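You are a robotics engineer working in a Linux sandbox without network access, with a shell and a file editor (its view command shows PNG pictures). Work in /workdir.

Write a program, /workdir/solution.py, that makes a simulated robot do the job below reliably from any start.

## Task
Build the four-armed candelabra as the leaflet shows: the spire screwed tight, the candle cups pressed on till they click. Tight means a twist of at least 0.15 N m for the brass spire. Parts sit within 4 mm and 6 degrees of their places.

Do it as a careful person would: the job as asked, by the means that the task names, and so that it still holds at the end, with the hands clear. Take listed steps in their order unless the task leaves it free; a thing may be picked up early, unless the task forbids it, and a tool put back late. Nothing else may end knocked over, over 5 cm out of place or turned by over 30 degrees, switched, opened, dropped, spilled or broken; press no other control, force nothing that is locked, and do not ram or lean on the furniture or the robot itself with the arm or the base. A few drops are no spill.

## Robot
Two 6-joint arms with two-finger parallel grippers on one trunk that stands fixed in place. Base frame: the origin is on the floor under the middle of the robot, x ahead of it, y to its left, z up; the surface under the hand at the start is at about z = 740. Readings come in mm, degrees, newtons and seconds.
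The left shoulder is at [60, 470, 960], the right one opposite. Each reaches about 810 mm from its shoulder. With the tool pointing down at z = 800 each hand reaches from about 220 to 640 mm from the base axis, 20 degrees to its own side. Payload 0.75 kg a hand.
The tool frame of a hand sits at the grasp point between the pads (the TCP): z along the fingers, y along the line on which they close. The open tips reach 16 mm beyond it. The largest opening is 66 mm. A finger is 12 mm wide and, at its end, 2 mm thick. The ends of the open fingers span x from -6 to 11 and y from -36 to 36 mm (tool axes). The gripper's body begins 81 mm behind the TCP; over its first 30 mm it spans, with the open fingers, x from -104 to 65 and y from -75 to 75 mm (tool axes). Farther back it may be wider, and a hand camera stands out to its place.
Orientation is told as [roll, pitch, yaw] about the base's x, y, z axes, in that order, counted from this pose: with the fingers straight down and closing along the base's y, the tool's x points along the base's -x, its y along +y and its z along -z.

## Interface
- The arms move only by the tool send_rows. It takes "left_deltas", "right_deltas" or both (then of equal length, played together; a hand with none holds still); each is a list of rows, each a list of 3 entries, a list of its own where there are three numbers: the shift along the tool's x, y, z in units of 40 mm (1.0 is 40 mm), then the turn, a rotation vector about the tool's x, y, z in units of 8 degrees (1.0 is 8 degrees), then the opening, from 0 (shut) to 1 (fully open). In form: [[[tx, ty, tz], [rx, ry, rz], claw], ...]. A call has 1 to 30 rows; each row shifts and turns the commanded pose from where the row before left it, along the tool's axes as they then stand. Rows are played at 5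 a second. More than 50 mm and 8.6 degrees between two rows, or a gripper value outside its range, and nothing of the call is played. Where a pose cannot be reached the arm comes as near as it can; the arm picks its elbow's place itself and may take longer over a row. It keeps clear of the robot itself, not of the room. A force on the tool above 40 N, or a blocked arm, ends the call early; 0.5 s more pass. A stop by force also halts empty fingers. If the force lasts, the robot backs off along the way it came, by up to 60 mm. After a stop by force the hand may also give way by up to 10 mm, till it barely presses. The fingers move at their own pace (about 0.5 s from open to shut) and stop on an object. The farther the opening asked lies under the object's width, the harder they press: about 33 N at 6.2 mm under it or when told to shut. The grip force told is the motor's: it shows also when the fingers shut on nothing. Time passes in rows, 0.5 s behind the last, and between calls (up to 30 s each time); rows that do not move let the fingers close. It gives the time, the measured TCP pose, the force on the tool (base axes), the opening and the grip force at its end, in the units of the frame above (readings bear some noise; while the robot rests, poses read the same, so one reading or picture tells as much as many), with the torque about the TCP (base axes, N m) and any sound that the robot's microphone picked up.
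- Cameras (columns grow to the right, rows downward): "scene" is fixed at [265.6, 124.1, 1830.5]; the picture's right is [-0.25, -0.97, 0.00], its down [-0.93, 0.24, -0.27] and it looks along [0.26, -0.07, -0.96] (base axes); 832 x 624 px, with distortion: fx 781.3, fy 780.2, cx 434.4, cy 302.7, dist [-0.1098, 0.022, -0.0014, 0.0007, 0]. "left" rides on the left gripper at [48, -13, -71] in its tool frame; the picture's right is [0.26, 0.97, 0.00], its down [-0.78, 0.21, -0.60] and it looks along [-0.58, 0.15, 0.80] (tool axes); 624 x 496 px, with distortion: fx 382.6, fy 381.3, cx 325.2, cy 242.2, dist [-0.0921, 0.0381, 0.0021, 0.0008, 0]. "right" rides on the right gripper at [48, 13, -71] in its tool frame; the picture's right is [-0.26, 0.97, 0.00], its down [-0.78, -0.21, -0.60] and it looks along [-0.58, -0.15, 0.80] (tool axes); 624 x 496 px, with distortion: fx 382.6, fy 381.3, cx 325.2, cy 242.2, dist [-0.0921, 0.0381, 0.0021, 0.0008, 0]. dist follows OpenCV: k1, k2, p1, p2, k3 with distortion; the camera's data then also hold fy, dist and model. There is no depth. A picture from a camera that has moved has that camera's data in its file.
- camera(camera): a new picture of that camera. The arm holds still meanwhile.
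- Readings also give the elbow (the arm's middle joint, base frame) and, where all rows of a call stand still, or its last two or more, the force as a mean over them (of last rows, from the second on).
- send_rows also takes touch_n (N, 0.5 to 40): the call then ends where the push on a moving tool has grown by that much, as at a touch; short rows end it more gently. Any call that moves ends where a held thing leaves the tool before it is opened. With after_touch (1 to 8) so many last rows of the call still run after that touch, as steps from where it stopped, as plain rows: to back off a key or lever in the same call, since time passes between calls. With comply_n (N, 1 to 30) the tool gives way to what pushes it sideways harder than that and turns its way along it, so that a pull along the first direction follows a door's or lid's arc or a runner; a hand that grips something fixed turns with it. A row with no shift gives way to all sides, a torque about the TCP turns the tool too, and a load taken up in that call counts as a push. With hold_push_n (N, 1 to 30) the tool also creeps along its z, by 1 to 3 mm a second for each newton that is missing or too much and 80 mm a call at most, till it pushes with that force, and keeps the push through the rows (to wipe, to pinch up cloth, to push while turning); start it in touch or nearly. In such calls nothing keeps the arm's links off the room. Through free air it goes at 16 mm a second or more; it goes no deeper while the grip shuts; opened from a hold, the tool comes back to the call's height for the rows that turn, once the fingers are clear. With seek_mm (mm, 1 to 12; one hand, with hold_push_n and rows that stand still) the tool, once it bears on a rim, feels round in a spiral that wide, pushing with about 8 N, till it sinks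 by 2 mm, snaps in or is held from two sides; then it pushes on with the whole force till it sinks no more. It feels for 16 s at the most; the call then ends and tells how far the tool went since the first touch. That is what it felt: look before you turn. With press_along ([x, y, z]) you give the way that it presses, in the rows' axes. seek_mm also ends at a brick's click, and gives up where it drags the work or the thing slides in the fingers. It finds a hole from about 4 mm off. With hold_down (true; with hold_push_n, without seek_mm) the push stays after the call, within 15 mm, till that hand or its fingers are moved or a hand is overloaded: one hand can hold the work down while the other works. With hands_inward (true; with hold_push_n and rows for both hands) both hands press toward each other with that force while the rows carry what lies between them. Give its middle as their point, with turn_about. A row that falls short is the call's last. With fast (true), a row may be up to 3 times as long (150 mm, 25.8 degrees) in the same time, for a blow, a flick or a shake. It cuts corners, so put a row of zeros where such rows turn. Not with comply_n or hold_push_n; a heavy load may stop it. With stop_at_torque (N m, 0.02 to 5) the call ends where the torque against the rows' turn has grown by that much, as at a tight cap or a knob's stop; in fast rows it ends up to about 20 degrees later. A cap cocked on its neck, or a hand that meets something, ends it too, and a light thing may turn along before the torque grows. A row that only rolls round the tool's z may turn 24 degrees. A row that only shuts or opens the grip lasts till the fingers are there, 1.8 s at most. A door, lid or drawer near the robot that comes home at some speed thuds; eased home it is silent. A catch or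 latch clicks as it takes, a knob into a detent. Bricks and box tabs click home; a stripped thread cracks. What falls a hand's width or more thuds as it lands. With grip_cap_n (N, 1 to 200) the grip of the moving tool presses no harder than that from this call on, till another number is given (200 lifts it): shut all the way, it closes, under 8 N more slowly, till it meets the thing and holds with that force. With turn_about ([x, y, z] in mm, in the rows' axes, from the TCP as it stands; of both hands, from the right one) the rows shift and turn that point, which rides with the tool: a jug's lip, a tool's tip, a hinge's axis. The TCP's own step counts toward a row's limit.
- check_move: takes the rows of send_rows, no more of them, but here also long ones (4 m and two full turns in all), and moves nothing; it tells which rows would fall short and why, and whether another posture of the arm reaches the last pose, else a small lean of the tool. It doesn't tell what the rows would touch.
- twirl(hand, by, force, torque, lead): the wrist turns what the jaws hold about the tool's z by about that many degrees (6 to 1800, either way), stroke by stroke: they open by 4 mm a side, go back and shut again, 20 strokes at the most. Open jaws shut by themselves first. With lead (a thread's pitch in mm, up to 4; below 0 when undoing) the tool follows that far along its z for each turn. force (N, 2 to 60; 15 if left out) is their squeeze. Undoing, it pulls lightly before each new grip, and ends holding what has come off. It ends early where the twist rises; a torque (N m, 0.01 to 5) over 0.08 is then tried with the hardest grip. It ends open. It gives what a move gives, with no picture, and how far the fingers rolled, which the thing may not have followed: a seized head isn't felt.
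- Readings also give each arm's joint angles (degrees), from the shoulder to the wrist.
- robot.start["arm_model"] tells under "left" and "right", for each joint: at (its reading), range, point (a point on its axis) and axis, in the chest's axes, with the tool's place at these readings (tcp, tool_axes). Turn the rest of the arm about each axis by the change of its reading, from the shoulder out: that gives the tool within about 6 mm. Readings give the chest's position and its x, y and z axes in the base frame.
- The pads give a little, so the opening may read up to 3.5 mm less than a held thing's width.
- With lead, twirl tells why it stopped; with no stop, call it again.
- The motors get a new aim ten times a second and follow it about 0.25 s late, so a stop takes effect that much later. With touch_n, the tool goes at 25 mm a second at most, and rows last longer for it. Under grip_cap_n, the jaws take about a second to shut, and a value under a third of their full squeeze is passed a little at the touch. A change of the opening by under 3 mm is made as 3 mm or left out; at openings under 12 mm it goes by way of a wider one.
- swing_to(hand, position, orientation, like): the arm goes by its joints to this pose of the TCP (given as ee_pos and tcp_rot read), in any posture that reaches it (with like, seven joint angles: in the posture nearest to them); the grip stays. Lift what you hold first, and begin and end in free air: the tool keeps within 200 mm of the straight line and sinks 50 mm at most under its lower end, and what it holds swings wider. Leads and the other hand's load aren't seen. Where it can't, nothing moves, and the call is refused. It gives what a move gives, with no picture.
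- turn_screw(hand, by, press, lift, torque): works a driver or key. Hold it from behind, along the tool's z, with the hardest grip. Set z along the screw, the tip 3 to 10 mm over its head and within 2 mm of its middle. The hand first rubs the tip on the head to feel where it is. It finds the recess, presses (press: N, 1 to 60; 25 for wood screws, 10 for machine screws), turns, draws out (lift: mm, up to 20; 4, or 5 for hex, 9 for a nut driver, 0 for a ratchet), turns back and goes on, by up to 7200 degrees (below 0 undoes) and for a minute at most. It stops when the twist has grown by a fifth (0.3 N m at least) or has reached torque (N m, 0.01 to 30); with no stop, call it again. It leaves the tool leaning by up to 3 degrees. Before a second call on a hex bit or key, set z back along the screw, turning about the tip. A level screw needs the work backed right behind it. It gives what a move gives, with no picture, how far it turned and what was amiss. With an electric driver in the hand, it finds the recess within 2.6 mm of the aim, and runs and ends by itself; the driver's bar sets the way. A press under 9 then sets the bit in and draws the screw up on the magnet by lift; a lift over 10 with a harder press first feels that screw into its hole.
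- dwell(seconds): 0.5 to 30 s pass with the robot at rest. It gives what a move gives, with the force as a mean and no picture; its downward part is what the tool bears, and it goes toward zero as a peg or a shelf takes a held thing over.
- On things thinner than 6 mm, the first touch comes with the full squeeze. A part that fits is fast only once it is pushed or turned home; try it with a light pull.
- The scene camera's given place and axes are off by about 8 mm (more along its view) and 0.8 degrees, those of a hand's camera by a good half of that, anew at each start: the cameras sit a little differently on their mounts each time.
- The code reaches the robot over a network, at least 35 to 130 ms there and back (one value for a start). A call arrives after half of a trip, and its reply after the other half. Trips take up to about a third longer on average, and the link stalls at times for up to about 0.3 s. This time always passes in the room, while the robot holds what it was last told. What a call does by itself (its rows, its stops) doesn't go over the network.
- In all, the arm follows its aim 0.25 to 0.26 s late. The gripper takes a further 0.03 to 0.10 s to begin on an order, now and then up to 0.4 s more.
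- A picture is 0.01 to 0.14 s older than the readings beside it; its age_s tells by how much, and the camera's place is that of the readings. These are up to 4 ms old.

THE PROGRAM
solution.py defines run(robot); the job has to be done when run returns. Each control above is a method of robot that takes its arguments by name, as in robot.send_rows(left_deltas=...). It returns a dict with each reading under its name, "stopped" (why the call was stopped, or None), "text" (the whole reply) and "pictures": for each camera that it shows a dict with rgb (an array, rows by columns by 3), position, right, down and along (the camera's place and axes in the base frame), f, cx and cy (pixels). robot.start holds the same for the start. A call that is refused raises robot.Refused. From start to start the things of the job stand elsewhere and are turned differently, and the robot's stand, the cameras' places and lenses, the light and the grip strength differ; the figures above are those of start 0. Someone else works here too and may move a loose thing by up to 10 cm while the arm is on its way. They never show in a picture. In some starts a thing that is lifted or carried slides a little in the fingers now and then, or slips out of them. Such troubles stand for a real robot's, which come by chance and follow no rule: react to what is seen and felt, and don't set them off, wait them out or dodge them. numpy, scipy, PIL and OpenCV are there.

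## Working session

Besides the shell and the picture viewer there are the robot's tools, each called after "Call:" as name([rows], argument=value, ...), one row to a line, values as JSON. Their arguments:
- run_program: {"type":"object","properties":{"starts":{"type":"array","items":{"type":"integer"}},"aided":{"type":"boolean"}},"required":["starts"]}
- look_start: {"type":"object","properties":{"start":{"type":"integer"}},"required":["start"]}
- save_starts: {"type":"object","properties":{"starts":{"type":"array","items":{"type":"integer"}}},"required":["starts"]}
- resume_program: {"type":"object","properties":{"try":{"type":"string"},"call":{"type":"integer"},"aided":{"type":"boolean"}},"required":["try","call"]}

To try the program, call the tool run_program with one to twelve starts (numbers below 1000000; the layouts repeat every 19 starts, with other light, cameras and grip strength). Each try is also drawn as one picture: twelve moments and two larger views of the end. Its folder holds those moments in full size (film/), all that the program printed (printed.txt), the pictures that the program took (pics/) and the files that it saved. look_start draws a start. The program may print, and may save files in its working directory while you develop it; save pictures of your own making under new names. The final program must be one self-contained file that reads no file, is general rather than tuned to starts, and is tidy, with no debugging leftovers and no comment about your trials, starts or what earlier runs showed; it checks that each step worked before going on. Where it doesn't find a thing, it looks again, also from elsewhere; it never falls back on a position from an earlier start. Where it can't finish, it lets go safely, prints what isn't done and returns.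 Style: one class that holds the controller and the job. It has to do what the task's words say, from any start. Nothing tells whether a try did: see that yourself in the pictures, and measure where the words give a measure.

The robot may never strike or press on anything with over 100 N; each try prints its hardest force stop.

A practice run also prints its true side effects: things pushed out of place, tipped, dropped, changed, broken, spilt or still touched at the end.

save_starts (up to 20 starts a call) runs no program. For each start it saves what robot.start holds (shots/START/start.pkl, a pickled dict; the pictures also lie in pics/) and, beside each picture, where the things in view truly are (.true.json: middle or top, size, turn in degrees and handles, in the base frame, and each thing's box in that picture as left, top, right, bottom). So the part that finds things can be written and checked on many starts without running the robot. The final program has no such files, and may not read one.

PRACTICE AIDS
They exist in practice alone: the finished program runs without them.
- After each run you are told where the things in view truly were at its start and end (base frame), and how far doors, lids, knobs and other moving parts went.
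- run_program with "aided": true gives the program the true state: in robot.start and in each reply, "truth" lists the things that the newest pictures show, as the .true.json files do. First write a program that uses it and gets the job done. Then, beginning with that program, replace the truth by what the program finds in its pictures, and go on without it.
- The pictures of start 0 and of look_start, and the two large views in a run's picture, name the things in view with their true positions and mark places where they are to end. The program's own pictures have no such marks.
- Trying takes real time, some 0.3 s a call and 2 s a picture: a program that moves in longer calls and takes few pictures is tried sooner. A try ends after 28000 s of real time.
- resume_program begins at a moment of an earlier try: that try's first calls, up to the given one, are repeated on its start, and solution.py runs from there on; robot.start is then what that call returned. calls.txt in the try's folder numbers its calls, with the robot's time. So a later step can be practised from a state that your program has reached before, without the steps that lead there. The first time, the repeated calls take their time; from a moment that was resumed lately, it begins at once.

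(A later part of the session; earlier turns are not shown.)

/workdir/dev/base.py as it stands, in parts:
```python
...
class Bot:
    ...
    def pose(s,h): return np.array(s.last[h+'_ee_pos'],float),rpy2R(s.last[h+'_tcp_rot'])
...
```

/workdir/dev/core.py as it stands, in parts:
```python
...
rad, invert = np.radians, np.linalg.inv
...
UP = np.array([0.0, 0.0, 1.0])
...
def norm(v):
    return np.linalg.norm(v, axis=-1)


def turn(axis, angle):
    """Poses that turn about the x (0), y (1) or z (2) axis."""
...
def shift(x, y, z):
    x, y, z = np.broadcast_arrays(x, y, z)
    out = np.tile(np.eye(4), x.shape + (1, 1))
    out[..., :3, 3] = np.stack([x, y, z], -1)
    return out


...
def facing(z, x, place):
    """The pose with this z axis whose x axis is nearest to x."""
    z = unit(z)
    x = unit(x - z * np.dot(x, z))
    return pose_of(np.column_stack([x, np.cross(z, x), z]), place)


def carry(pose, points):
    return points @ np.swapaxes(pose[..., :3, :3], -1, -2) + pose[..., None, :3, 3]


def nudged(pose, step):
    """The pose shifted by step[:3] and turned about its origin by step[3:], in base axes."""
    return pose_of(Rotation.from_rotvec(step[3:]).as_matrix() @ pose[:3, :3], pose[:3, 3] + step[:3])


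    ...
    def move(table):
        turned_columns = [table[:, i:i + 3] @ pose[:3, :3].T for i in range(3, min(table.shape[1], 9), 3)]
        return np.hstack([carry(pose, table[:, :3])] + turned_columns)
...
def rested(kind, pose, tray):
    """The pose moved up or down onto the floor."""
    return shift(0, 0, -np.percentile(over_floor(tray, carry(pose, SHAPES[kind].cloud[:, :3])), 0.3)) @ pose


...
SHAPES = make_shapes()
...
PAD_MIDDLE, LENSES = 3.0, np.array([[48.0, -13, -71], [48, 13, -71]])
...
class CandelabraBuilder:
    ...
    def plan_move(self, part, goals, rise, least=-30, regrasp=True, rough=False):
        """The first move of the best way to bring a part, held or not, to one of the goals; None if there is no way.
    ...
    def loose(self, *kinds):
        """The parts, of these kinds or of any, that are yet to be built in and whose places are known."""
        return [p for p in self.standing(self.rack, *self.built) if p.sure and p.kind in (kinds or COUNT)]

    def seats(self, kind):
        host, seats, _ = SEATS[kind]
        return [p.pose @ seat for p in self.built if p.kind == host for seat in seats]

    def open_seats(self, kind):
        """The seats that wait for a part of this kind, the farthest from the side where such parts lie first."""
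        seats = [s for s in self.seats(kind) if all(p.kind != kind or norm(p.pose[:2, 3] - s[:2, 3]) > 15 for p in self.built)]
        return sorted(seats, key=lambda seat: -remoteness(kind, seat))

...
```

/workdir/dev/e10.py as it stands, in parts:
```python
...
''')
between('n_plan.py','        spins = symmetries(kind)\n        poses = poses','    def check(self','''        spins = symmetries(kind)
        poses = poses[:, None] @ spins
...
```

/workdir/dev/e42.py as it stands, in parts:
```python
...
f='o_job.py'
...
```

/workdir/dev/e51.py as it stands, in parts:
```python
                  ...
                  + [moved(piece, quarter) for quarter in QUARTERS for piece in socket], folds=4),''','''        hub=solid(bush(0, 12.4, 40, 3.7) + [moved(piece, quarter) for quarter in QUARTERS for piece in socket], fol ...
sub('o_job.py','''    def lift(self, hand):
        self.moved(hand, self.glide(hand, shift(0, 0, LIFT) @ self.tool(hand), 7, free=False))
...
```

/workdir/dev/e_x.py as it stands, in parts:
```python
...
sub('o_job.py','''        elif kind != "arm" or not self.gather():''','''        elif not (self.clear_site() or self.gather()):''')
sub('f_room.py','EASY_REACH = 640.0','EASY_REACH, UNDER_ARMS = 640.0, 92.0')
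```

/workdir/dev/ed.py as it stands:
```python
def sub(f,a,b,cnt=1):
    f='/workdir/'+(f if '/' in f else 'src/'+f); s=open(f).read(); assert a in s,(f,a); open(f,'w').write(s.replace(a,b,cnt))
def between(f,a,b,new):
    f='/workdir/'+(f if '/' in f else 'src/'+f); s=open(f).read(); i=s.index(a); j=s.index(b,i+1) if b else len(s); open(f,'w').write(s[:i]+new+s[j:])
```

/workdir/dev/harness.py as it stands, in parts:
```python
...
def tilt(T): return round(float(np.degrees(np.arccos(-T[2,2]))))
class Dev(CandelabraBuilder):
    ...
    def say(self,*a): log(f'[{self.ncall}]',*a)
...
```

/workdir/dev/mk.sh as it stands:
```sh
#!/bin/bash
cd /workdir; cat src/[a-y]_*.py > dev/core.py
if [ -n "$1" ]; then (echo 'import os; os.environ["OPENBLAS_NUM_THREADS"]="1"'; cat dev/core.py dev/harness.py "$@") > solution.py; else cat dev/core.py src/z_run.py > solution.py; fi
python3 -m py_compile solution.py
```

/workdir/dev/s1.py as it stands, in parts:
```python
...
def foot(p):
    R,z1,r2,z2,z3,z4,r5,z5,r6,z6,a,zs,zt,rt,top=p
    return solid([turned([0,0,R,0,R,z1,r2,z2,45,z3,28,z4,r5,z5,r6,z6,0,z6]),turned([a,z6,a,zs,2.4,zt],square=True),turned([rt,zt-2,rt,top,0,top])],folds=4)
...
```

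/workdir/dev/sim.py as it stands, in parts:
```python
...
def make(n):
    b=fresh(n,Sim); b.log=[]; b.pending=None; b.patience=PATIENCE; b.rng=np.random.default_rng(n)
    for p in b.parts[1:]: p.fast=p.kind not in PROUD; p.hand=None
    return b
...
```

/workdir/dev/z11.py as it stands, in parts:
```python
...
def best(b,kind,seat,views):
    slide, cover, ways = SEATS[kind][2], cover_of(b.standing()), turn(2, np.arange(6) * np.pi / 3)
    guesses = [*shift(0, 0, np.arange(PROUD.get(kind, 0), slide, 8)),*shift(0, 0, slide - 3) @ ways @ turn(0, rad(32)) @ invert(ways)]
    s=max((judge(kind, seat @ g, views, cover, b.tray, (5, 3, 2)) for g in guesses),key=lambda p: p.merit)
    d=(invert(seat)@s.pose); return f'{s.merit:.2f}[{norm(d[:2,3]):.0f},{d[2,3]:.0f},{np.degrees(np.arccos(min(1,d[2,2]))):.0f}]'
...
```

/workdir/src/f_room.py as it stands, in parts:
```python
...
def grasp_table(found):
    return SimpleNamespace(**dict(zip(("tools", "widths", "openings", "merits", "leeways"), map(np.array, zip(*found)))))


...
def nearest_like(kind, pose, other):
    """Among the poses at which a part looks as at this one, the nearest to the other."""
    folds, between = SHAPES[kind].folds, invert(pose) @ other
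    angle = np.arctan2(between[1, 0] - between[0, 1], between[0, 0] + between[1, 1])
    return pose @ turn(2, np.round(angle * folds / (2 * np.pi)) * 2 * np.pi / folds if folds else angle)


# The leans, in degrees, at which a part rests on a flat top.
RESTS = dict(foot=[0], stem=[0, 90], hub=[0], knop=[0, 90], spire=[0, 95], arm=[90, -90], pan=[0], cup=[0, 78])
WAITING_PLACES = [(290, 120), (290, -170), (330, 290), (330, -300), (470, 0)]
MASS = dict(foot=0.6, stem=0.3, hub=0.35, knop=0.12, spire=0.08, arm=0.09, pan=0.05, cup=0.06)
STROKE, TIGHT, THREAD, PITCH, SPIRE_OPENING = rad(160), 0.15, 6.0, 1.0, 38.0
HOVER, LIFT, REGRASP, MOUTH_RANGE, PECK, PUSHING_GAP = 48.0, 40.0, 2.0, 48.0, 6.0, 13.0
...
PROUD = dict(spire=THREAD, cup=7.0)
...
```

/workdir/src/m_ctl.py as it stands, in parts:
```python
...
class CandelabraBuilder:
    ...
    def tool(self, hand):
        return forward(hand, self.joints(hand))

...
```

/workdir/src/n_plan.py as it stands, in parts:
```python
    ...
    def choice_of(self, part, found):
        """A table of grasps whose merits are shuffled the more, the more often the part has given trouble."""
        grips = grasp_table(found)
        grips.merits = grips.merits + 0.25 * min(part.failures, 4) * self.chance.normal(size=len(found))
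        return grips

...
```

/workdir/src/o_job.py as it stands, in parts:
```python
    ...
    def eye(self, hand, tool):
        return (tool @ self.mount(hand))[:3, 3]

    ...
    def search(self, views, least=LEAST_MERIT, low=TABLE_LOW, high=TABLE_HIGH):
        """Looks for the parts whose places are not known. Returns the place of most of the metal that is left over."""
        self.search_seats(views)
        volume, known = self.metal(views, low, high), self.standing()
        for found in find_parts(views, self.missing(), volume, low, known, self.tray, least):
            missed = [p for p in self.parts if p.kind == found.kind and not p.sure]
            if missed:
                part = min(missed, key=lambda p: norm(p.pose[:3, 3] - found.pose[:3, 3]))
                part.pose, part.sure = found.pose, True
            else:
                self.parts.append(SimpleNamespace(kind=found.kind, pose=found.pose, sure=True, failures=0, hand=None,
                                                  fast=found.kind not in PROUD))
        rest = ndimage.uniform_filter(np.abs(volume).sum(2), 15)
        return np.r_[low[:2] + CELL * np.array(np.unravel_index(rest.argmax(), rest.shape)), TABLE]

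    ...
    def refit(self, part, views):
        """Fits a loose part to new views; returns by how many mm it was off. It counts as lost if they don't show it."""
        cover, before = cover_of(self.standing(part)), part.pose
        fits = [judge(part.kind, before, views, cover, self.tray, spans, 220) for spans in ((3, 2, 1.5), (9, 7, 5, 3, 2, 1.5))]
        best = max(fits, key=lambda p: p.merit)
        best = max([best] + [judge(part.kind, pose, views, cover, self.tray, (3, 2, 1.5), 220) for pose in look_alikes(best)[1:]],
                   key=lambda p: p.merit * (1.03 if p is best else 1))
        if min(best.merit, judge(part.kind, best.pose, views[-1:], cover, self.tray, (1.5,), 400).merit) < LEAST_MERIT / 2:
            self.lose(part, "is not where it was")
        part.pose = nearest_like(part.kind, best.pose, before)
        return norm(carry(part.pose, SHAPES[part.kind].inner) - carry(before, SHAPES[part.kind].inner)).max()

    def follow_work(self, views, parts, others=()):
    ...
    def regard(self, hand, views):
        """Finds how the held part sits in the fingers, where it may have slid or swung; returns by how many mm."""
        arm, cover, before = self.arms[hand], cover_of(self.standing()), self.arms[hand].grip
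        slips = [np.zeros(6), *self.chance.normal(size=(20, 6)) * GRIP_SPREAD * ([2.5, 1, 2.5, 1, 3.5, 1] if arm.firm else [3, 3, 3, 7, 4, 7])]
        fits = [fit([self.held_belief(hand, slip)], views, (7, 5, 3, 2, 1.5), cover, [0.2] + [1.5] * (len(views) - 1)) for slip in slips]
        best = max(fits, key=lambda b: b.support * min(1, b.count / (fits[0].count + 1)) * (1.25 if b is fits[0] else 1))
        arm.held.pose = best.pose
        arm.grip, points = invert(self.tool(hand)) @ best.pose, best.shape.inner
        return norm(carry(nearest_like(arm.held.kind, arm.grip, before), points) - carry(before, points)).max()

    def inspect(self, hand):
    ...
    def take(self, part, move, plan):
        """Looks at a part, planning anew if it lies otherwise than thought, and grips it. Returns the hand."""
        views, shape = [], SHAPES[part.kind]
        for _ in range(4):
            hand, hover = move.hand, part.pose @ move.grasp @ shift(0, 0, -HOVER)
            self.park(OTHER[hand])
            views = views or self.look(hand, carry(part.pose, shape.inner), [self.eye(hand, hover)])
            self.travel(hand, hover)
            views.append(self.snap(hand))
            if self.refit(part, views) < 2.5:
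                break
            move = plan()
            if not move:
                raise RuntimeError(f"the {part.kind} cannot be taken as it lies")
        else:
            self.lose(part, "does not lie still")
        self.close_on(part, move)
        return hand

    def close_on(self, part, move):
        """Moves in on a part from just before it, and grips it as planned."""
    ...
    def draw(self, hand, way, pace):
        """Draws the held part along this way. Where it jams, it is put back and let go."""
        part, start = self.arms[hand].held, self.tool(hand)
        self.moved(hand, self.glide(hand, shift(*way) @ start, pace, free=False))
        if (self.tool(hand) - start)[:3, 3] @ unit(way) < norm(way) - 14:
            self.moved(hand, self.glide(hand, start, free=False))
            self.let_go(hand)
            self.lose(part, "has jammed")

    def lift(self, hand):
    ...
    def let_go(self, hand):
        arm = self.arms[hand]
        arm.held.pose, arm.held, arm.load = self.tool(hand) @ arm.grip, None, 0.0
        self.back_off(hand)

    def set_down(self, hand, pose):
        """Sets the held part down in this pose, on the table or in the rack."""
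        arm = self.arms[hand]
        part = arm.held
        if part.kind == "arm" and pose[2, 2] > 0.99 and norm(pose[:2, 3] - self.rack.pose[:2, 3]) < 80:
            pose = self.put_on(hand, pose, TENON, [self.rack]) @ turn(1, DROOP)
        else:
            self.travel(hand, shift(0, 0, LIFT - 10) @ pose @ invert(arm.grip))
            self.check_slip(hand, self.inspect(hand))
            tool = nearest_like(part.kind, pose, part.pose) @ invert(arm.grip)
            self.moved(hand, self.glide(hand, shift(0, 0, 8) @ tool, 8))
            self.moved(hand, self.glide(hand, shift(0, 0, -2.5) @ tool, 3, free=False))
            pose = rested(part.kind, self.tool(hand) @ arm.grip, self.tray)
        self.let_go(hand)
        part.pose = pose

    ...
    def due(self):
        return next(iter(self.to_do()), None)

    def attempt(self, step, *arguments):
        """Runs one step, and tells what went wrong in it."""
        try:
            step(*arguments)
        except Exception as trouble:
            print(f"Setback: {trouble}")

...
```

```bash
cd /workdir/dev; cat ps.py | head -30; cat > z20.py <<'E'
from sim import *
import sys
def setup(yaw=165,at=(290,-183),turned=-180,face=90,centre=(325,-3),skip=75):
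    b=make(30); foot=b.loose('foot')[0]; foot.pose=facing(b.site[:3,2],np.array([np.cos(rad(yaw)),np.sin(rad(yaw)),0]),np.r_[centre,b.site[2,3]]); b.built.append(foot)
    for k in('stem','hub','knop','spire'):
        p=b.loose(k)[0]; p.pose=b.seats(k)[0]; p.fast=True; b.built.append(p)
    for s in b.seats('arm'):
        if abs((np.degrees(np.arctan2(s[1,0],s[0,0]))-skip+180)%360-180)>30: p=b.loose('arm')[0]; p.pose=s; b.built.append(p)
    p=b.loose('arm')[0]; p.pose=rested('arm',shift(*at,750)@turn(2,rad(turned))@turn(0,rad(face))@shift(*-SHAPES['arm'].middle),b.tray)
    return b,p
if __name__=='__main__':
  for face in(90,-90):
    b,p=setup(face=face); seat=b.open_seats('arm'); print('pose',p.pose[:3,3],p.pose[:3,2],len(seat))
    for regrasp in(False,True):
        t=time.time(); m=b.plan_move(p,seat[0][None],34,regrasp=regrasp)
        print(regrasp,m and (m.hand,round(m.score,2),m.goal,m.grasp[:3,3],tilt(p.pose@m.grasp),m.end[:3,3],m.end[:3,2]),f'{time.time()-t:.1f}')
    if m:
      for axis in range(3):
        for ang in(-5,5):
            a=b.arms[m.hand]; P=shift(PAD_MIDDLE,0,8); a.grip=P@turn(axis,rad(ang))@invert(P)@invert(m.grasp); a.width,a.release,a.firm,a.held=m.width,m.opening,True,p
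            old=p.pose; p.pose=shift(0,0,40)@old@m.grasp@a.grip; n=b.plan_move(p,seat[0][None],34); d=b.plan_move(p,seat[0][None],34,regrasp=False); p.pose=old; a.held=None
            print('   slip',axis,ang,n and (round(n.score,2),n.goal,n.end[:3,3],n.end[:3,2]),'direct',d and round(d.score,2))
E
python z20.py
```

```text
from st import *
def fresh(n,cls=CandelabraBuilder):
    parts,tray,leaflet=pickle.load(open(f'/workdir/surv/{n}_det.pkl','rb'))
    b=cls.__new__(cls); b.tray,b.leaflet=tray,leaflet; b.furniture=furniture(tray,leaflet); b.chance=np.random.default_rng(0)
    b.rack=SimpleNamespace(kind='rack',pose=tray@RACK_PLACE,sure=True)
    b.parts=[b.rack]+[SimpleNamespace(kind=p[0],pose=p[1],sure=True,failures=0) for p in parts]; b.built=[]
    b.arms={h:SimpleNamespace(q=PARK.copy(),errors=np.zeros(14),held=None,grip=None,opening=OPEN,load=0,mount=np.eye(4)) for h in HANDS}
    b.reply={h+'_finger_gap':OPEN for h in HANDS}; b.doubt=0; b.faults=[]; b.tight=False
    place=(tray@shift(-TRAY_HALF[0]-88,10-tray[1,3],0))[:3,3]; b.site=facing(tray[:3,2],np.array([1.,0,0]),place)
    return b
if __name__=='__main__':
  for n in range(19,38):
    b=fresh(n)
    for p in b.loose():
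        sh=SHAPES[p.kind]; m=carry(p.pose,sh.middle[None])[0]; low=over_floor(b.tray,carry(p.pose,sh.cloud[:,:3])).min()
        if m[0]>600 and carry(invert(b.tray),m[None])[0,0]>105 and abs(m[1])<330 or p.pose[2,2]<-0.5 or p.kind in('hub','pan') and p.pose[2,2]<0.97:
            a=b.plan_take(p,b.room(p)); r=None if a else b.plan_take(p,b.room(p),True)
            print(n%19,p.kind,m.round(),'axis',np.array2string(p.pose[:3,2],precision=2),'tray edge',(carry(invert(b.tray),m[None])[0,0]-TRAY_HALF[0]).round(),'leaflet',carry(invert(b.leaflet),m[None])[0,:2].round(),'firm' if a else 'rough' if r else 'NONE',round((a or r).score,1) if a or r else '',flush=True)Traceback (most recent call last):
  File "/workdir/dev/z20.py", line 1, in <module>
    from sim import *
  File "/workdir/dev/sim.py", line 1, in <module>
    from ps import *
  File "/workdir/dev/ps.py", line 1, in <module>
    from st import *
  File "/workdir/dev/st.py", line 1, in <module>
    from u import *
  File "/workdir/dev/u.py", line 4, in <module>
    from sheet import sheet
  File "/workdir/dev/sheet.py", line 2, in <module>
    run,a,b=sys.argv[1],int(sys.argv[2]),int(sys.argv[3]); cam=sys.argv[4] if len(sys.argv)>4 else ''; W=int(sys.argv[5]) if len(sys.argv)>5 else 275
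            ~~~~~~~~^^^
IndexError: list index out of range
```

```bash
cd /workdir/dev; mv sheet.py pics.py; cat > sheet.py <<'E'
import cv2,numpy as np
def sheet(ims,name='/workdir/view/f.png',n=4):
    ims=list(ims)
    while len(ims)%n: ims.append(ims[0]*0)
    cv2.imwrite(name,np.vstack([np.hstack(ims[i:i+n]) for i in range(0,len(ims),n)]))
E
python z20.py
```

```text
pose [ 326.9 -194.5  748.8] [-0.  1.  0.] 1
False None 2.8
True ('right', np.float64(-6.88), None, array([ 0. , 10. , -0.3]), 50, array([521.9, -11.5, 761.8]), array([0., 1., 0.])) 11.7
   slip 0 -5 (np.float64(-6.04), None, array([521.9, -11.5, 761.8]), array([0., 1., 0.])) direct None
   slip 0 5 (np.float64(-6.15), None, array([517.6, -20.7, 761.9]), array([0.3, 1. , 0. ])) direct None
   slip 1 -5 (np.float64(-6.0), None, array([521.9, -11.5, 761.8]), array([0., 1., 0.])) direct None
   slip 1 5 (np.float64(-6.25), None, array([521.9, -11.5, 761.8]), array([0., 1., 0.])) direct None
   slip 2 -5 (np.float64(-6.07), None, array([521.9, -11.5, 761.8]), array([0., 1., 0.])) direct None
   slip 2 5 (np.float64(-6.06), None, array([521.9, -11.5, 761.8]), array([0., 1., 0.])) direct None
pose [ 326.9 -171.5  748.8] [ 0. -1.  0.] 1
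False None 0.0
True ('right', np.float64(-13.22), None, array([ -3.2, -11.9,   7.9]), 18, array([496.5, -36.9, 762. ]), array([-1.,  0.,  0.])) 32.6
   slip 0 -5 (np.float64(-11.15), None, array([496.5, -36.9, 762. ]), array([-1.,  0.,  0.])) direct None
   slip 0 5 (np.float64(-13.94), None, array([ 373.6, -298.4,  748.6]), array([-0.3, -1. ,  0. ])) direct None
   slip 1 -5 (np.float64(-10.81), None, array([496.5, -36.9, 762. ]), array([-1.,  0.,  0.])) direct None
   slip 1 5 (np.float64(-14.13), None, array([ 373.6, -298.4,  748.6]), array([-0.3, -1. ,  0. ])) direct None
   slip 2 -5 (np.float64(-14.08), None, array([ 373.6, -298.4,  748.6]), array([-0.3, -1. ,  0. ])) direct None
   slip 2 5 (np.float64(-11.49), None, array([496.5, -36.9, 762. ]), array([-1.,  0.,  0.])) direct None
```

```bash
cd /workdir; for f in runs/04[01]_*/log.txt; do awk -v r=$(basename $(dirname $f)) '/DROP/{if(d)print d" => ?"; d=r" "$3" "$4" "$5$6$7$8; sub(/gap.*/,"",d); k=$3; n=0} /\] search /{ if(d){ n++; if(match($0,k"\\[[^]]*\\]")){print d" => "substr($0,RSTART,RLENGTH)" n="n; d=""}}} /FOUND ON SEAT/{if(d){print d" => seat"; d=""}} END{if(d)print d" => LOST"}' $f; done | sort -k2,3 | cut -c5-110
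```

```text
start208 arm enter [292.12.895.] => ?
start209 arm enter [284.8.894.] => LOST
start210 arm enter [524.282.813.] => arm[526 280 804] n=1
start213 arm enter [295.19.893.] => seat
start207 arm lift [530.305.828.] => arm[531 304 803] n=2
start200 arm slide [519.222.796.] => arm[518 222 784] n=3
start204 arm slide [513.276.792.] => ?
start215 arm slide [360.12.881.] => ?
start200 arm travel [370.24.936.] => arm[397   7 756] n=1
start207 arm travel [526.304.820.] => arm[560 273 761] n=1
start208 arm travel [290.11.898.] => arm[251 -10 750] n=5
start212 arm travel [280.136.858.] => arm[195 350 748] n=2
start212 arm travel [318.-4.1007.] => arm[196 154 746] n=3
start212 arm travel [406.78.866.] => arm[416  91 760] n=1
start213 arm travel [283.13.950.] => arm[286 242 745] n=4
start216 arm travel [318.292.779.] => arm[332 240 746] n=1
start203 cup lift [323.261.792.] => cup[324 262 752] n=1
start205 cup lift [327.262.789.] => cup[329 261 749] n=1
start205 cup lift [664.-239.796.] => cup[ 666 -242  749] n=1
start215 cup slide [435.11.901.] => ?
start200 cup travel [331.-282.782.] => cup[ 331 -281  747] n=1
start202 cup travel [482.-73.888.] => cup[484 -83 760] n=1
start202 cup travel [572.-247.1052.] => cup[ 682 -140  746] n=1
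start203 cup travel [488.-76.919.] => cup[ 564 -103  763] n=1
start210 cup travel [221.14.923.] => seat
start210 cup travel [343.246.896.] => cup[361 202 751] n=1
start215 cup travel [446.-240.837.] => cup[ 517 -209  760] n=1
start216 cup travel [378.212.900.] => cup[393 140 747] n=1
start202 hub slide [325.-2.925.] => ?
start213 hub slide [328.13.912.] => seat
start204 hub travel [332.13.956.] => hub[435 115 765] n=1
start207 hub travel [334.6.973.] => hub[399  -9 786] n=5
start208 hub travel [436.56.956.] => hub[463  67 754] n=2
start213 knop enter [329.15.924.] => seat
start202 knop travel [515.-9.875.] => knop[513  56 751] n=1
start204 knop travel [582.-28.840.] => knop[613 -43 748] n=1
start206 knop travel [429.-54.863.] => knop[448 -14 769] n=1
start206 pan enter [319.-92.914.] => seat
start211 pan enter [323.-96.912.] => seat
start215 pan enter [232.15.912.] => seat
start215 pan enter [336.119.913.] => seat
start200 pan lift [524.-422.813.] => pan[ 523 -423  772] n=1
start204 pan lift [450.-330.799.] => pan[ 449 -332  756] n=1
start205 pan lift [541.-279.797.] => pan[ 540 -280  760] n=1
start215 pan lift [454.-193.803.] => pan[ 452 -194  759] n=1
start200 pan slide [217.10.894.] => ?
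start216 pan slide [310.-99.895.] => ?
start203 pan travel [351.-148.933.] => pan[ 367 -165  760] n=2
start203 pan travel [471.-95.927.] => pan[ 472 -114  754] n=1
start205 pan travel [267.7.990.] => pan[220 -68 757] n=3
start205 pan travel [366.103.921.] => seat
start211 pan travel [223.6.919.] => seat
start211 pan travel [473.-98.987.] => pan[ 480 -111  749] n=1
start215 pan travel [333.119.920.] => pan[464  17 761] n=1
start202 spire lift [605.84.808.] => spire[606  85 765] n=1
start207 spire slide [326.12.919.] => ?
start200 spire travel [342.-294.770.] => spire[ 355 -254  753] n=2
start204 spire travel [291.-258.790.] => spire[ 338 -102  750] n=2
start206 spire travel [630.-225.951.] => spire[ 707 -226  757] n=1
start208 spire travel [318.333.773.] => spire[378 327 753] n=2
start212 spire travel [485.83.841.] => spire[494  84 764] n=1
start203 stem enter [326.21.931.] => seat
start213 stem travel [325.10.940.] => stem[217 251 758] n=3
```

```bash
cd /workdir; cat runs/03[6-9]_*/log.txt | awk '/\] take /{k=$3; n[k]++} /set down/{s[k]++; x=$4$5; gsub(/[\[]/,"",x); split(x,a,"."); if(a[1]<400) w[k]++} END{for(k in n) print k,"takes",n[k],"rests",s[k],"on wood",w[k]}'; ls -d runs/03[6-9]_* | wc -l; for f in runs/03[6-9]_*/log.txt; do tail -1 $f | grep -v "built 17 faults \[\]" | sed "s|^|$f |" | cut -c1-200; done
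```

```text
pan takes 161 rests  on wood 
foot takes 40 rests  on wood 
arm takes 267 rests 122 on wood 38
hub takes 40 rests  on wood 
cup takes 186 rests 43 on wood 42
knop takes 41 rests  on wood 
spire takes 117 rests 73 on wood 66
stem takes 47 rests 5 on wood 5
40
runs/036_start64/log.txt [1238] END built 9 faults ['4 x pan not built in', '4 x cup not built in'] t=3691 cpu=447
runs/036_start75/log.txt [1079] END built 5 faults [] t=3117 cpu=327
runs/037_start84/log.txt [489] END built 4 faults ['1 x spire not built in', '4 x arm not built in', '4 x pan not built in', '4 x cup not built in'] t=1414 cpu=295
runs/039_start101/log.txt [1144] END built 12 faults ['1 x pan not built in', '4 x cup not built in'] t=3080 cpu=485
runs/039_start109/log.txt [967] END built 12 faults ['1 x pan not built in', '4 x cup not built in'] t=2595 cpu=369
```

```bash
cd /workdir; grep -n -B8 -A6 "slipped" runs/037_start84/log.txt | cut -c1-200 | head -40; for f in runs/039_*/log.txt runs/038_*/log.txt; do awk '/\] take spire/{printf "%s%s%s %s t%s z%s%s | ",$4,$5,$6,$7,$9,$12,$13} /set down/&&s{printf "-> %s%s%s lean %s | ",$4,$5,$6,$NF} /\] take /{s=($3=="spire")} END{print ""}' $f; done | tr -d '[]' | cut -c1-330
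```

```text
676.209.751. left t42 z-1.0. | -> 268.252.750. lean 95 | 292.398.751. left t50 z1.29. | -> 275.280.738. lean 0 | 275.279.738. left t1 z0.0. | 
628.9.764. left t42 z4.35. | -> 290.140.739. lean 0 | 289.139.739. left t1 z0.20. | 
638.-108. 761. ttilt z-6.1. | -> 290.-180. lean 0 | 287.-180. 737. ttilt z0. | 
604.-146. 763. ttilt z-4.0. | -> 290.-180. lean 0 | 289.-179. 739. ttilt z0. | 
670.-221. 756. ttilt z-11.4. | 703.-235. 755. ttilt z-8.4. | -> 470.-29.766. lean 95 | 471.-28.766. right t16 z2.7. | -> 335.309.754. lean 95 | 336.307.754. left t35 z4.35. | -> 270.120.754. lean 95 | 270.119.754. left t5 z4.24. | -> 349.305.754. lean 95 | 349.307.755. left t25 z3.1. | -> 335.309.754. lean 95 | 335.309.755. left
698.-169. 747. ttilt z-9.-2. | -> 290.-180. lean 0 | 291.-178. 734. ttilt z0. | 
619.18.766. left t37 z2.34. | -> 365.240.740. lean 0 | 364.242.740. left t1 z0.0. | 329.164.755. left t5 z0.3. | -> 265.126.753. lean 95 | 265.125.753. left t35 z0.34. | -> 365.240.741. lean 0 | 276.167.744. left t0 z-0.14. | 276.167.745. left t0 z0.0. | 
602.-58.768. right t40 z0.9. | -> 321.-275. lean 95 | 321.-275. 753. ttilt z-6.0. | -> 290.-180. lean 0 | 289.-180. 741. ttilt z0. | 
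543.79.762. left t18 z1.13. | -> 261.140.749. lean 95 | 260.140.749. left t35 z1.34. | -> 290.140.737. lean 0 | 288.139.737. left t1 z0.-0. | 
556.83.761. left t24 z0.10. | -> 321.255.747. lean 95 | 320.255.747. left t35 z0.34. | -> 275.140.736. lean 0 | 275.138.736. left t1 z-0.20. | 
576.86.769. left t26 z0.8. | -> 342.308.753. lean 95 | 342.311.753. left t36 z0.34. | -> 335.280.741. lean 0 | 334.280.741. left t1 z0.0. | 
564.47.766. left t36 z0.32. | -> 290.140.739. lean 0 | 289.139.739. left t1 z0.-0. | 
568.-4.766. left t42 z3.35. | -> 305.300.740. lean 0 | 305.300.740. left t1 z0.-0. | 
612.53.760. left t37 z0.34. | -> 335.300.735. lean 0 | 333.299.735. left t1 z0.-0. | 
605.-147. 764. ttilt z-4.0. | -> 290.-180. lean 0 | 289.-180. 739. ttilt z0. | 
604.85.764. left t37 z1.34. | -> 290.140.739. lean 0 | 289.139.739. left t1 z0.-0. | 
517.-123. 768. ttilt z-5.0. | -> 342.-328. lean 95 | 343.-327. 752. ttilt z-6.0. | -> 290.-180. lean 0 | 290.-179. 740. ttilt z0. | 
565.-65.765. right t29 z0.10. | -> 328.-272. lean 95 | 328.-271. 750. ttilt z-6.0. | -> 290.-180. lean 0 | 290.-180. 739. ttilt z0. | 
633.-236. 767. ttilt z-9.0. | -> 470.-29.766. lean 95 | 472.-28.766. left t35 z0.34. | -> 290.140.741. lean 0 | 290.138.741. left t1 z0.0. | 
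596.148.765. left t16 z0.13. | -> 335.309.751. lean 95 | 334.310.751. left t35 z0.34. | -> 290.140.739. lean 0 | 291.139.739. left t0 z0.-0. | 
```

```bash
cd /workdir/dev; cat > e50.py <<'E'
from ed import *
sub('f_room.py','''    """Among the poses at which a part looks as at this one, the nearest to the other."""
    folds, between = SHAPES[kind].folds, invert(pose) @ other
    angle = np.arctan2(between[1, 0] - between[0, 1], between[0, 0] + between[1, 1])
    return pose @ turn(2, np.round(angle * folds / (2 * np.pi)) * 2 * np.pi / folds if folds else angle)
''','''    """Among the poses at which a part looks as at this one, the nearest to the other."""
    folds, between = SHAPES[kind].folds, invert(pose) @ other
    angle = np.arctan2(between[..., 1, 0] - between[..., 0, 1], between[..., 0, 0] + between[..., 1, 1])
    return pose @ turn(2, np.round(angle * folds / (2 * np.pi)) * 2 * np.pi / folds if folds else angle)


def drift(kind, pose, other):
    """How far a part moves between two poses, leaving out turns after which it looks the same."""
    return norm(carry(nearest_like(kind, pose, other), SHAPES[kind].inner) - carry(other, SHAPES[kind].inner)).max(-1)
''')
sub('o_job.py','''        return norm(carry(part.pose, SHAPES[part.kind].inner) - carry(before, SHAPES[part.kind].inner)).max()
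''','''        return drift(part.kind, part.pose, before)
''')
sub('o_job.py','''        arm.held.pose = best.pose
        arm.grip, points = invert(self.tool(hand)) @ best.pose, best.shape.inner
        return norm(carry(nearest_like(arm.held.kind, arm.grip, before), points) - carry(before, points)).max()
''','''        arm.held.pose, arm.grip = best.pose, invert(self.tool(hand)) @ best.pose
        return drift(arm.held.kind, arm.grip, before)
''')
sub('o_job.py','''                                                  fast=found.kind not in PROUD))''','''                                                  fast=found.kind not in PROUD, takes=[], futile=[]))''')
sub('o_job.py','''        self.close_on(part, move)
        return hand
''','''        self.close_on(part, move)
        part.takes.append((part.pose, invert(move.grasp)))
        return hand
''')
sub('o_job.py','''        """Sets the held part down in this pose, on the table or in the rack."""''','''        """Sets the held part down in this pose, on the table or in the rack. A grip that took it from there before was futile."""''')
sub('o_job.py','''        self.let_go(hand)
        part.pose = pose
''','''        part.futile += [grip for before, grip in part.takes if drift(part.kind, pose, before) < 25]
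        self.let_go(hand)
        part.pose = pose
''')
sub('n_plan.py','''        """A table of grasps whose merits are shuffled the more, the more often the part has given trouble."""
        grips = grasp_table(found)
        grips.merits = grips.merits + 0.25 * min(part.failures, 4) * self.chance.normal(size=len(found))
''','''        """A table of grasps whose merits are shuffled as the part gives trouble, and lower for those like a futile one."""
        grips = grasp_table(found)
        grips.merits = grips.merits + 0.25 * min(part.failures, 4) * self.chance.normal(size=len(found))
        for grip in part.futile:
            grips.merits -= np.exp(-(2.5 * drift(part.kind, invert(grips.tools), grip) / SHAPES[part.kind].reach) ** 2)
''')
E
python e50.py; cd ..; bash dev/mk.sh; cd dev; sed -i 's/sure=True,failures=0) for p in parts/sure=True,failures=0,takes=[],futile=[]) for p in parts/' ps.py
cat > z21.py <<'E'
from z20 import *
TABU=int(sys.argv[1]); ANG=float(sys.argv[2])
def take(self,part,move,plan):
    h=take0(self,part,move,plan); part.takes.append((part.pose,invert(move.grasp))); self.say(f'@{move.grasp[:3,3].round().astype(int)}t{tilt(part.pose@move.grasp)}'); return h
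take0=Sim.take; Sim.take=take
def lift(self,h):
    a=self.arms[h]; p=a.held; tool=p.pose@invert(a.grip); c=(tool@shift(PAD_MIDDLE,0,8))[:3,3]; m=carry(p.pose,SHAPES[p.kind].middle[None])[0]
    ax=np.cross(m-c,-UP)/40*rad(ANG); R=shift(*c)@nudged(np.eye(4),np.r_[0,0,0,ax])@shift(*-c); a.grip=invert(tool)@R@p.pose; p.pose=shift(0,0,LIFT)@R@p.pose
Sim.lift=lift
def set_down(self,h,pose):
    p=self.arms[h].held; sd0(self,h,pose); p.futile+=[g for b,g in p.takes if drift(p.kind,pose,b)<25]*TABU; self.say(f'f{len(p.futile)}')
sd0=Sim.set_down; Sim.set_down=set_down
for face,at,turned in eval(sys.argv[3]):
    b,p=setup(face=face,at=at,turned=turned); t=time.time()
    for i in range(24):
        b.attempt(b.advance)
        if b.due()!='arm': break
    print(face,at,turned,'DONE' if b.due()!='arm' else 'STUCK',f'{time.time()-t:.0f}s',' '.join(b.log),flush=True)
E
(timeout 300 python z21.py 0 7 "[(90,(290,-183),-180),(90,(290,-183),0)]" &  timeout 300 python z21.py 0 7 "[(-90,(290,-183),-180),(-90,(290,-183),0)]"; wait)
```

```text
90 (290, -183) -180 DONE 30s arm:r-6.9 @[ 0 10  0]t50 >(522,-12) f0 arm:l-3.6P @[72  9 23]t30 >(523,220U) f0 arm:l-0.6P @[73 -1 20]t10 |
-90 (290, -183) -180 DONE 103s arm:r-13.2 @[ -3 -12   8]t18 >(497,-37) f0 arm:l-8.2P @[ 75 -12  17]t15 >(307,306) f0 arm:l-2.8P @[72 -9 23]t30 >(522,120U) f0 arm:l0.2 @[ 7  0 17]t50 |
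90 (290, -183) 0 DONE 89s arm:r-10.5P @[72  9 23]t30 >(309,-272) f0 arm:r-7.2 @[ 0 10  0]t50 >(522,-12) f0 arm:l-3.6P @[72  9 23]t30 >(523,220U) f0 arm:l-0.6P @[73 -1 20]t10 |
-90 (290, -183) 0 DONE 63s arm:r-11.6P @[72 -7  4]t40 >(448,-12) f0 arm:l-6.5P @[ 72 -12  17]t30 >(522,120U) f0 arm:l0.2 @[ 7  0 17]t50 |
```

```bash
cd /workdir/dev; (timeout 200 python z21.py 0 -9 "[(90,(290,-183),-180)]";  timeout 200 python z21.py 0 -16 "[(90,(290,-183),-180)]") & (timeout 200 python z21.py 0 12 "[(90,(290,-183),-180)]"; timeout 200 python z21.py 0 18 "[(90,(290,-183),-180)]"); wait; python pics.py 042_start220 912 928 "" 410
```

```text
90 (290, -183) -180 DONE 28s arm:r-6.9 @[ 0 10  0]t50 >(522,-12) f0 arm:l-3.6P @[72  9 23]t30 >(523,220U) f0 arm:l-0.6P @[73 -1 20]t10 |
90 (290, -183) -180 DONE 30s arm:r-6.9 @[ 0 10  0]t50 >(518,-21) f0 arm:l-3.7P @[72 10 21]t20 >(523,220U) f0 arm:l-0.6P @[73 -1 20]t10 |
90 (290, -183) -180 DONE 29s arm:r-6.9 @[ 0 10  0]t50 >(522,-12) f0 arm:l-3.6P @[72  9 23]t30 >(523,220U) f0 arm:l-0.6P @[73 -1 20]t10 |
90 (290, -183) -180 STUCK 65s arm:r-6.9 @[ 0 10  0]t50 >(327,-252) f0 STOCK arm:r-5.9 @[ 0 10  0]t50 >(327,-252) f0 STOCK arm:r-4.9 @[ 0 10  0]t50 >(327,-252) f0 STOCK arm:r-3.3 @[ 0 10  0]t50 >(327,-252) f0 STOCK arm:r-4.6 @[ 0 10  0]t50 >(327,-252) f0 STOCK arm:r-2.3 @[ 0 10  0]t50 >(327,-252) f0 STOCK arm:r-2.4 @[ 0 10  0]t50 >(327,-252) f0 STOCK arm:r-2.7 @[ 0 10  0]t50 >(327,-252) f0 STOCK
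6
```

View /workdir/view/f.png

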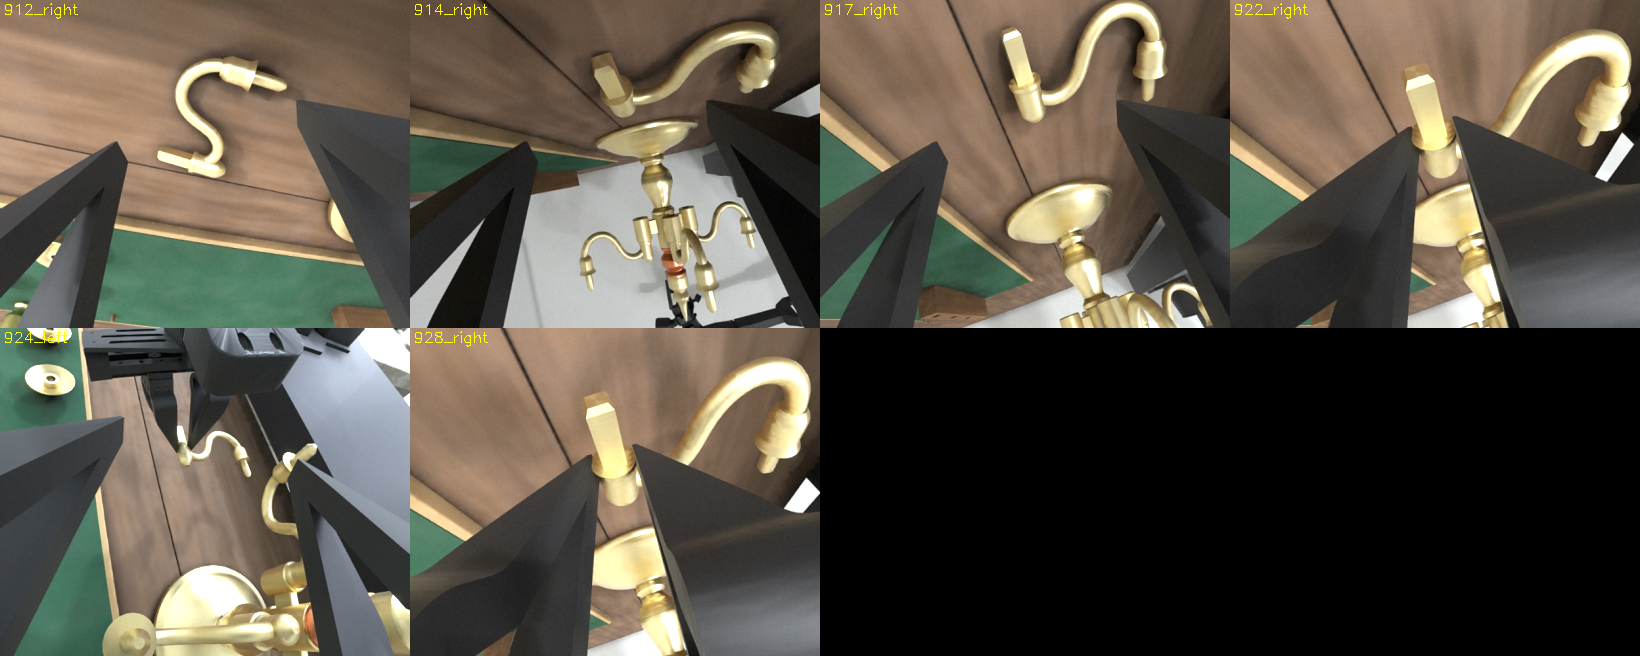

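```bash
cd /workdir/dev; (timeout 250 python z21.py 1 18 "[(90,(290,-183),-180)]") & (timeout 250 python z21.py 1 15 "[(90,(290,-183),-180)]"); wait
```

```text
90 (290, -183) -180 DONE 43s arm:r-6.9 @[ 0 10  0]t50 >(518,-21) f0 arm:l-3.7P @[72 10 21]t20 >(309,308) f0 arm:l-3.3P @[72 10 21]t50 >(523,220U) f0 arm:l0.1 @[ 7  0 17]t50 |
90 (290, -183) -180 DONE 67s arm:r-6.9 @[ 0 10  0]t50 >(327,-252) f0 STOCK arm:r-5.9 @[ 0 10  0]t50 >(327,-252) f1 STOCK arm:r-5.9 @[ 0 10  0]t50 >(327,-252) f3 STOCK arm:r-6.3 @[ 0 10  0]t50 >(327,-252) f6 STOCK arm:r-6.8 @[-3 12  8]t18 >(493,-38) f6 arm:l-3.7P @[75 12 17]t15 >(309,308) f6 arm:l2.2P @[72  7 24]t40 >(523,220U) f6 arm:l2.4P @[72 -1 26]t20 |
```

```bash
cd /workdir; sed -i 's/            grips.merits -= np.exp(-(2.5 \* drift/            grips.merits -= 1.5 * np.exp(-(2.5 * drift/' src/n_plan.py; bash dev/mk.sh; python dev/unused.py; diff dev/clean_042.py solution.py; cd dev; (timeout 200 python sim.py 3 & timeout 200 python z21.py 1 18 "[(90,(290,-183),-180)]"; wait)
```

```text
unused top ['run']
unused methods ['__init__']
unused in fit {'offset'}
unread attrs ['owner', 'pixel']
max line 143 lines 2407 over130 12
1025c1025
<     angle = np.arctan2(between[1, 0] - between[0, 1], between[0, 0] + between[1, 1])
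---
>     angle = np.arctan2(between[..., 1, 0] - between[..., 0, 1], between[..., 0, 0] + between[..., 1, 1])
1028a1029,1033
> def drift(kind, pose, other):
>     """How far a part moves between two poses, leaving out turns after which it looks the same."""
>     return norm(carry(nearest_like(kind, pose, other), SHAPES[kind].inner) - carry(other, SHAPES[kind].inner)).max(-1)
> 
> 
1425c1430
<         """A table of grasps whose merits are shuffled the more, the more often the part has given trouble."""
---
>         """A table of grasps whose merits are shuffled as the part gives trouble, and lower for those like a futile one."""
1427a1433,1434
>         for grip in part.futile:
>             grips.merits -= 1.5 * np.exp(-(2.5 * drift(part.kind, invert(grips.tools), grip) / SHAPES[part.kind].reach) ** 2)
1736c1743
<                                                   fast=found.kind not in PROUD))
---
>                                                   fast=found.kind not in PROUD, takes=[], futile=[]))
1787c1794
<         return norm(carry(part.pose, SHAPES[part.kind].inner) - carry(before, SHAPES[part.kind].inner)).max()
---
>         return drift(part.kind, part.pose, before)
1824,1826c1831,1832
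<         arm.held.pose = best.pose
<         arm.grip, points = invert(self.tool(hand)) @ best.pose, best.shape.inner
<         return norm(carry(nearest_like(arm.held.kind, arm.grip, before), points) - carry(before, points)).max()
---
>         arm.held.pose, arm.grip = best.pose, invert(self.tool(hand)) @ best.pose
>         return drift(arm.held.kind, arm.grip, before)
1866a1873
>         part.takes.append((part.pose, invert(move.grasp)))
1909c1916
<         """Sets the held part down in this pose, on the table or in the rack."""
---
>         """Sets the held part down in this pose, on the table or in the rack. A grip that took it from there before was futile."""
1920a1928
>         part.futile += [grip for before, grip in part.takes if drift(part.kind, pose, before) < 25]
The candelabra is built.
3 72s clear arm stem:l0.7 | hub:l-0.4 | knop:l0.6 | spire:l-3.2 >(290,140) spire:l-0.5 | arm:r-1.5P | arm:l-0.6P | arm:l-4.3P >(507,306U) arm:l-0.6P | arm:l-3.0P >(507,306U) arm:l-0.1 | pan:r0.7 | pan:r0.8 | pan:r0.9 | pan:r0.9 | cup:r-0.0 | cup:r-0.0 | cup:r-1.8 >(326,-284) cup:r0.7 | SHOVE cup r [   4. -154.   -0.] 40 cup:r-0.4 |
90 (290, -183) -180 DONE 75s arm:r-6.9 @[ 0 10  0]t50 >(327,-252) f0 STOCK arm:r-5.9 @[ 0 10  0]t50 >(327,-252) f1 STOCK arm:r-6.4 @[ 0 10  0]t50 >(327,-252) f3 STOCK arm:r-7.0 @[-3 12  8]t18 >(483,-39) f3 arm:l-5.2P @[72 12 15]t10 >(309,308) f3 arm:l-0.1P @[72 10 21]t20 >(302,301) f4 arm:l0.1P @[72  9 17]t40 >(523,220U) f4 arm:l1.5P @[71  5 19]t20 |
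```

```bash
cd /workdir; rm -rf dev/src_bak7; cp -r src dev/src_bak7; cp solution.py dev/clean_043.py; md5sum solution.py; tail -4 solution.py
```

```text
72ff09cc2b893ec9ba90219daa0a4b56  solution.py


def run(robot):
    CandelabraBuilder(robot).build()
```

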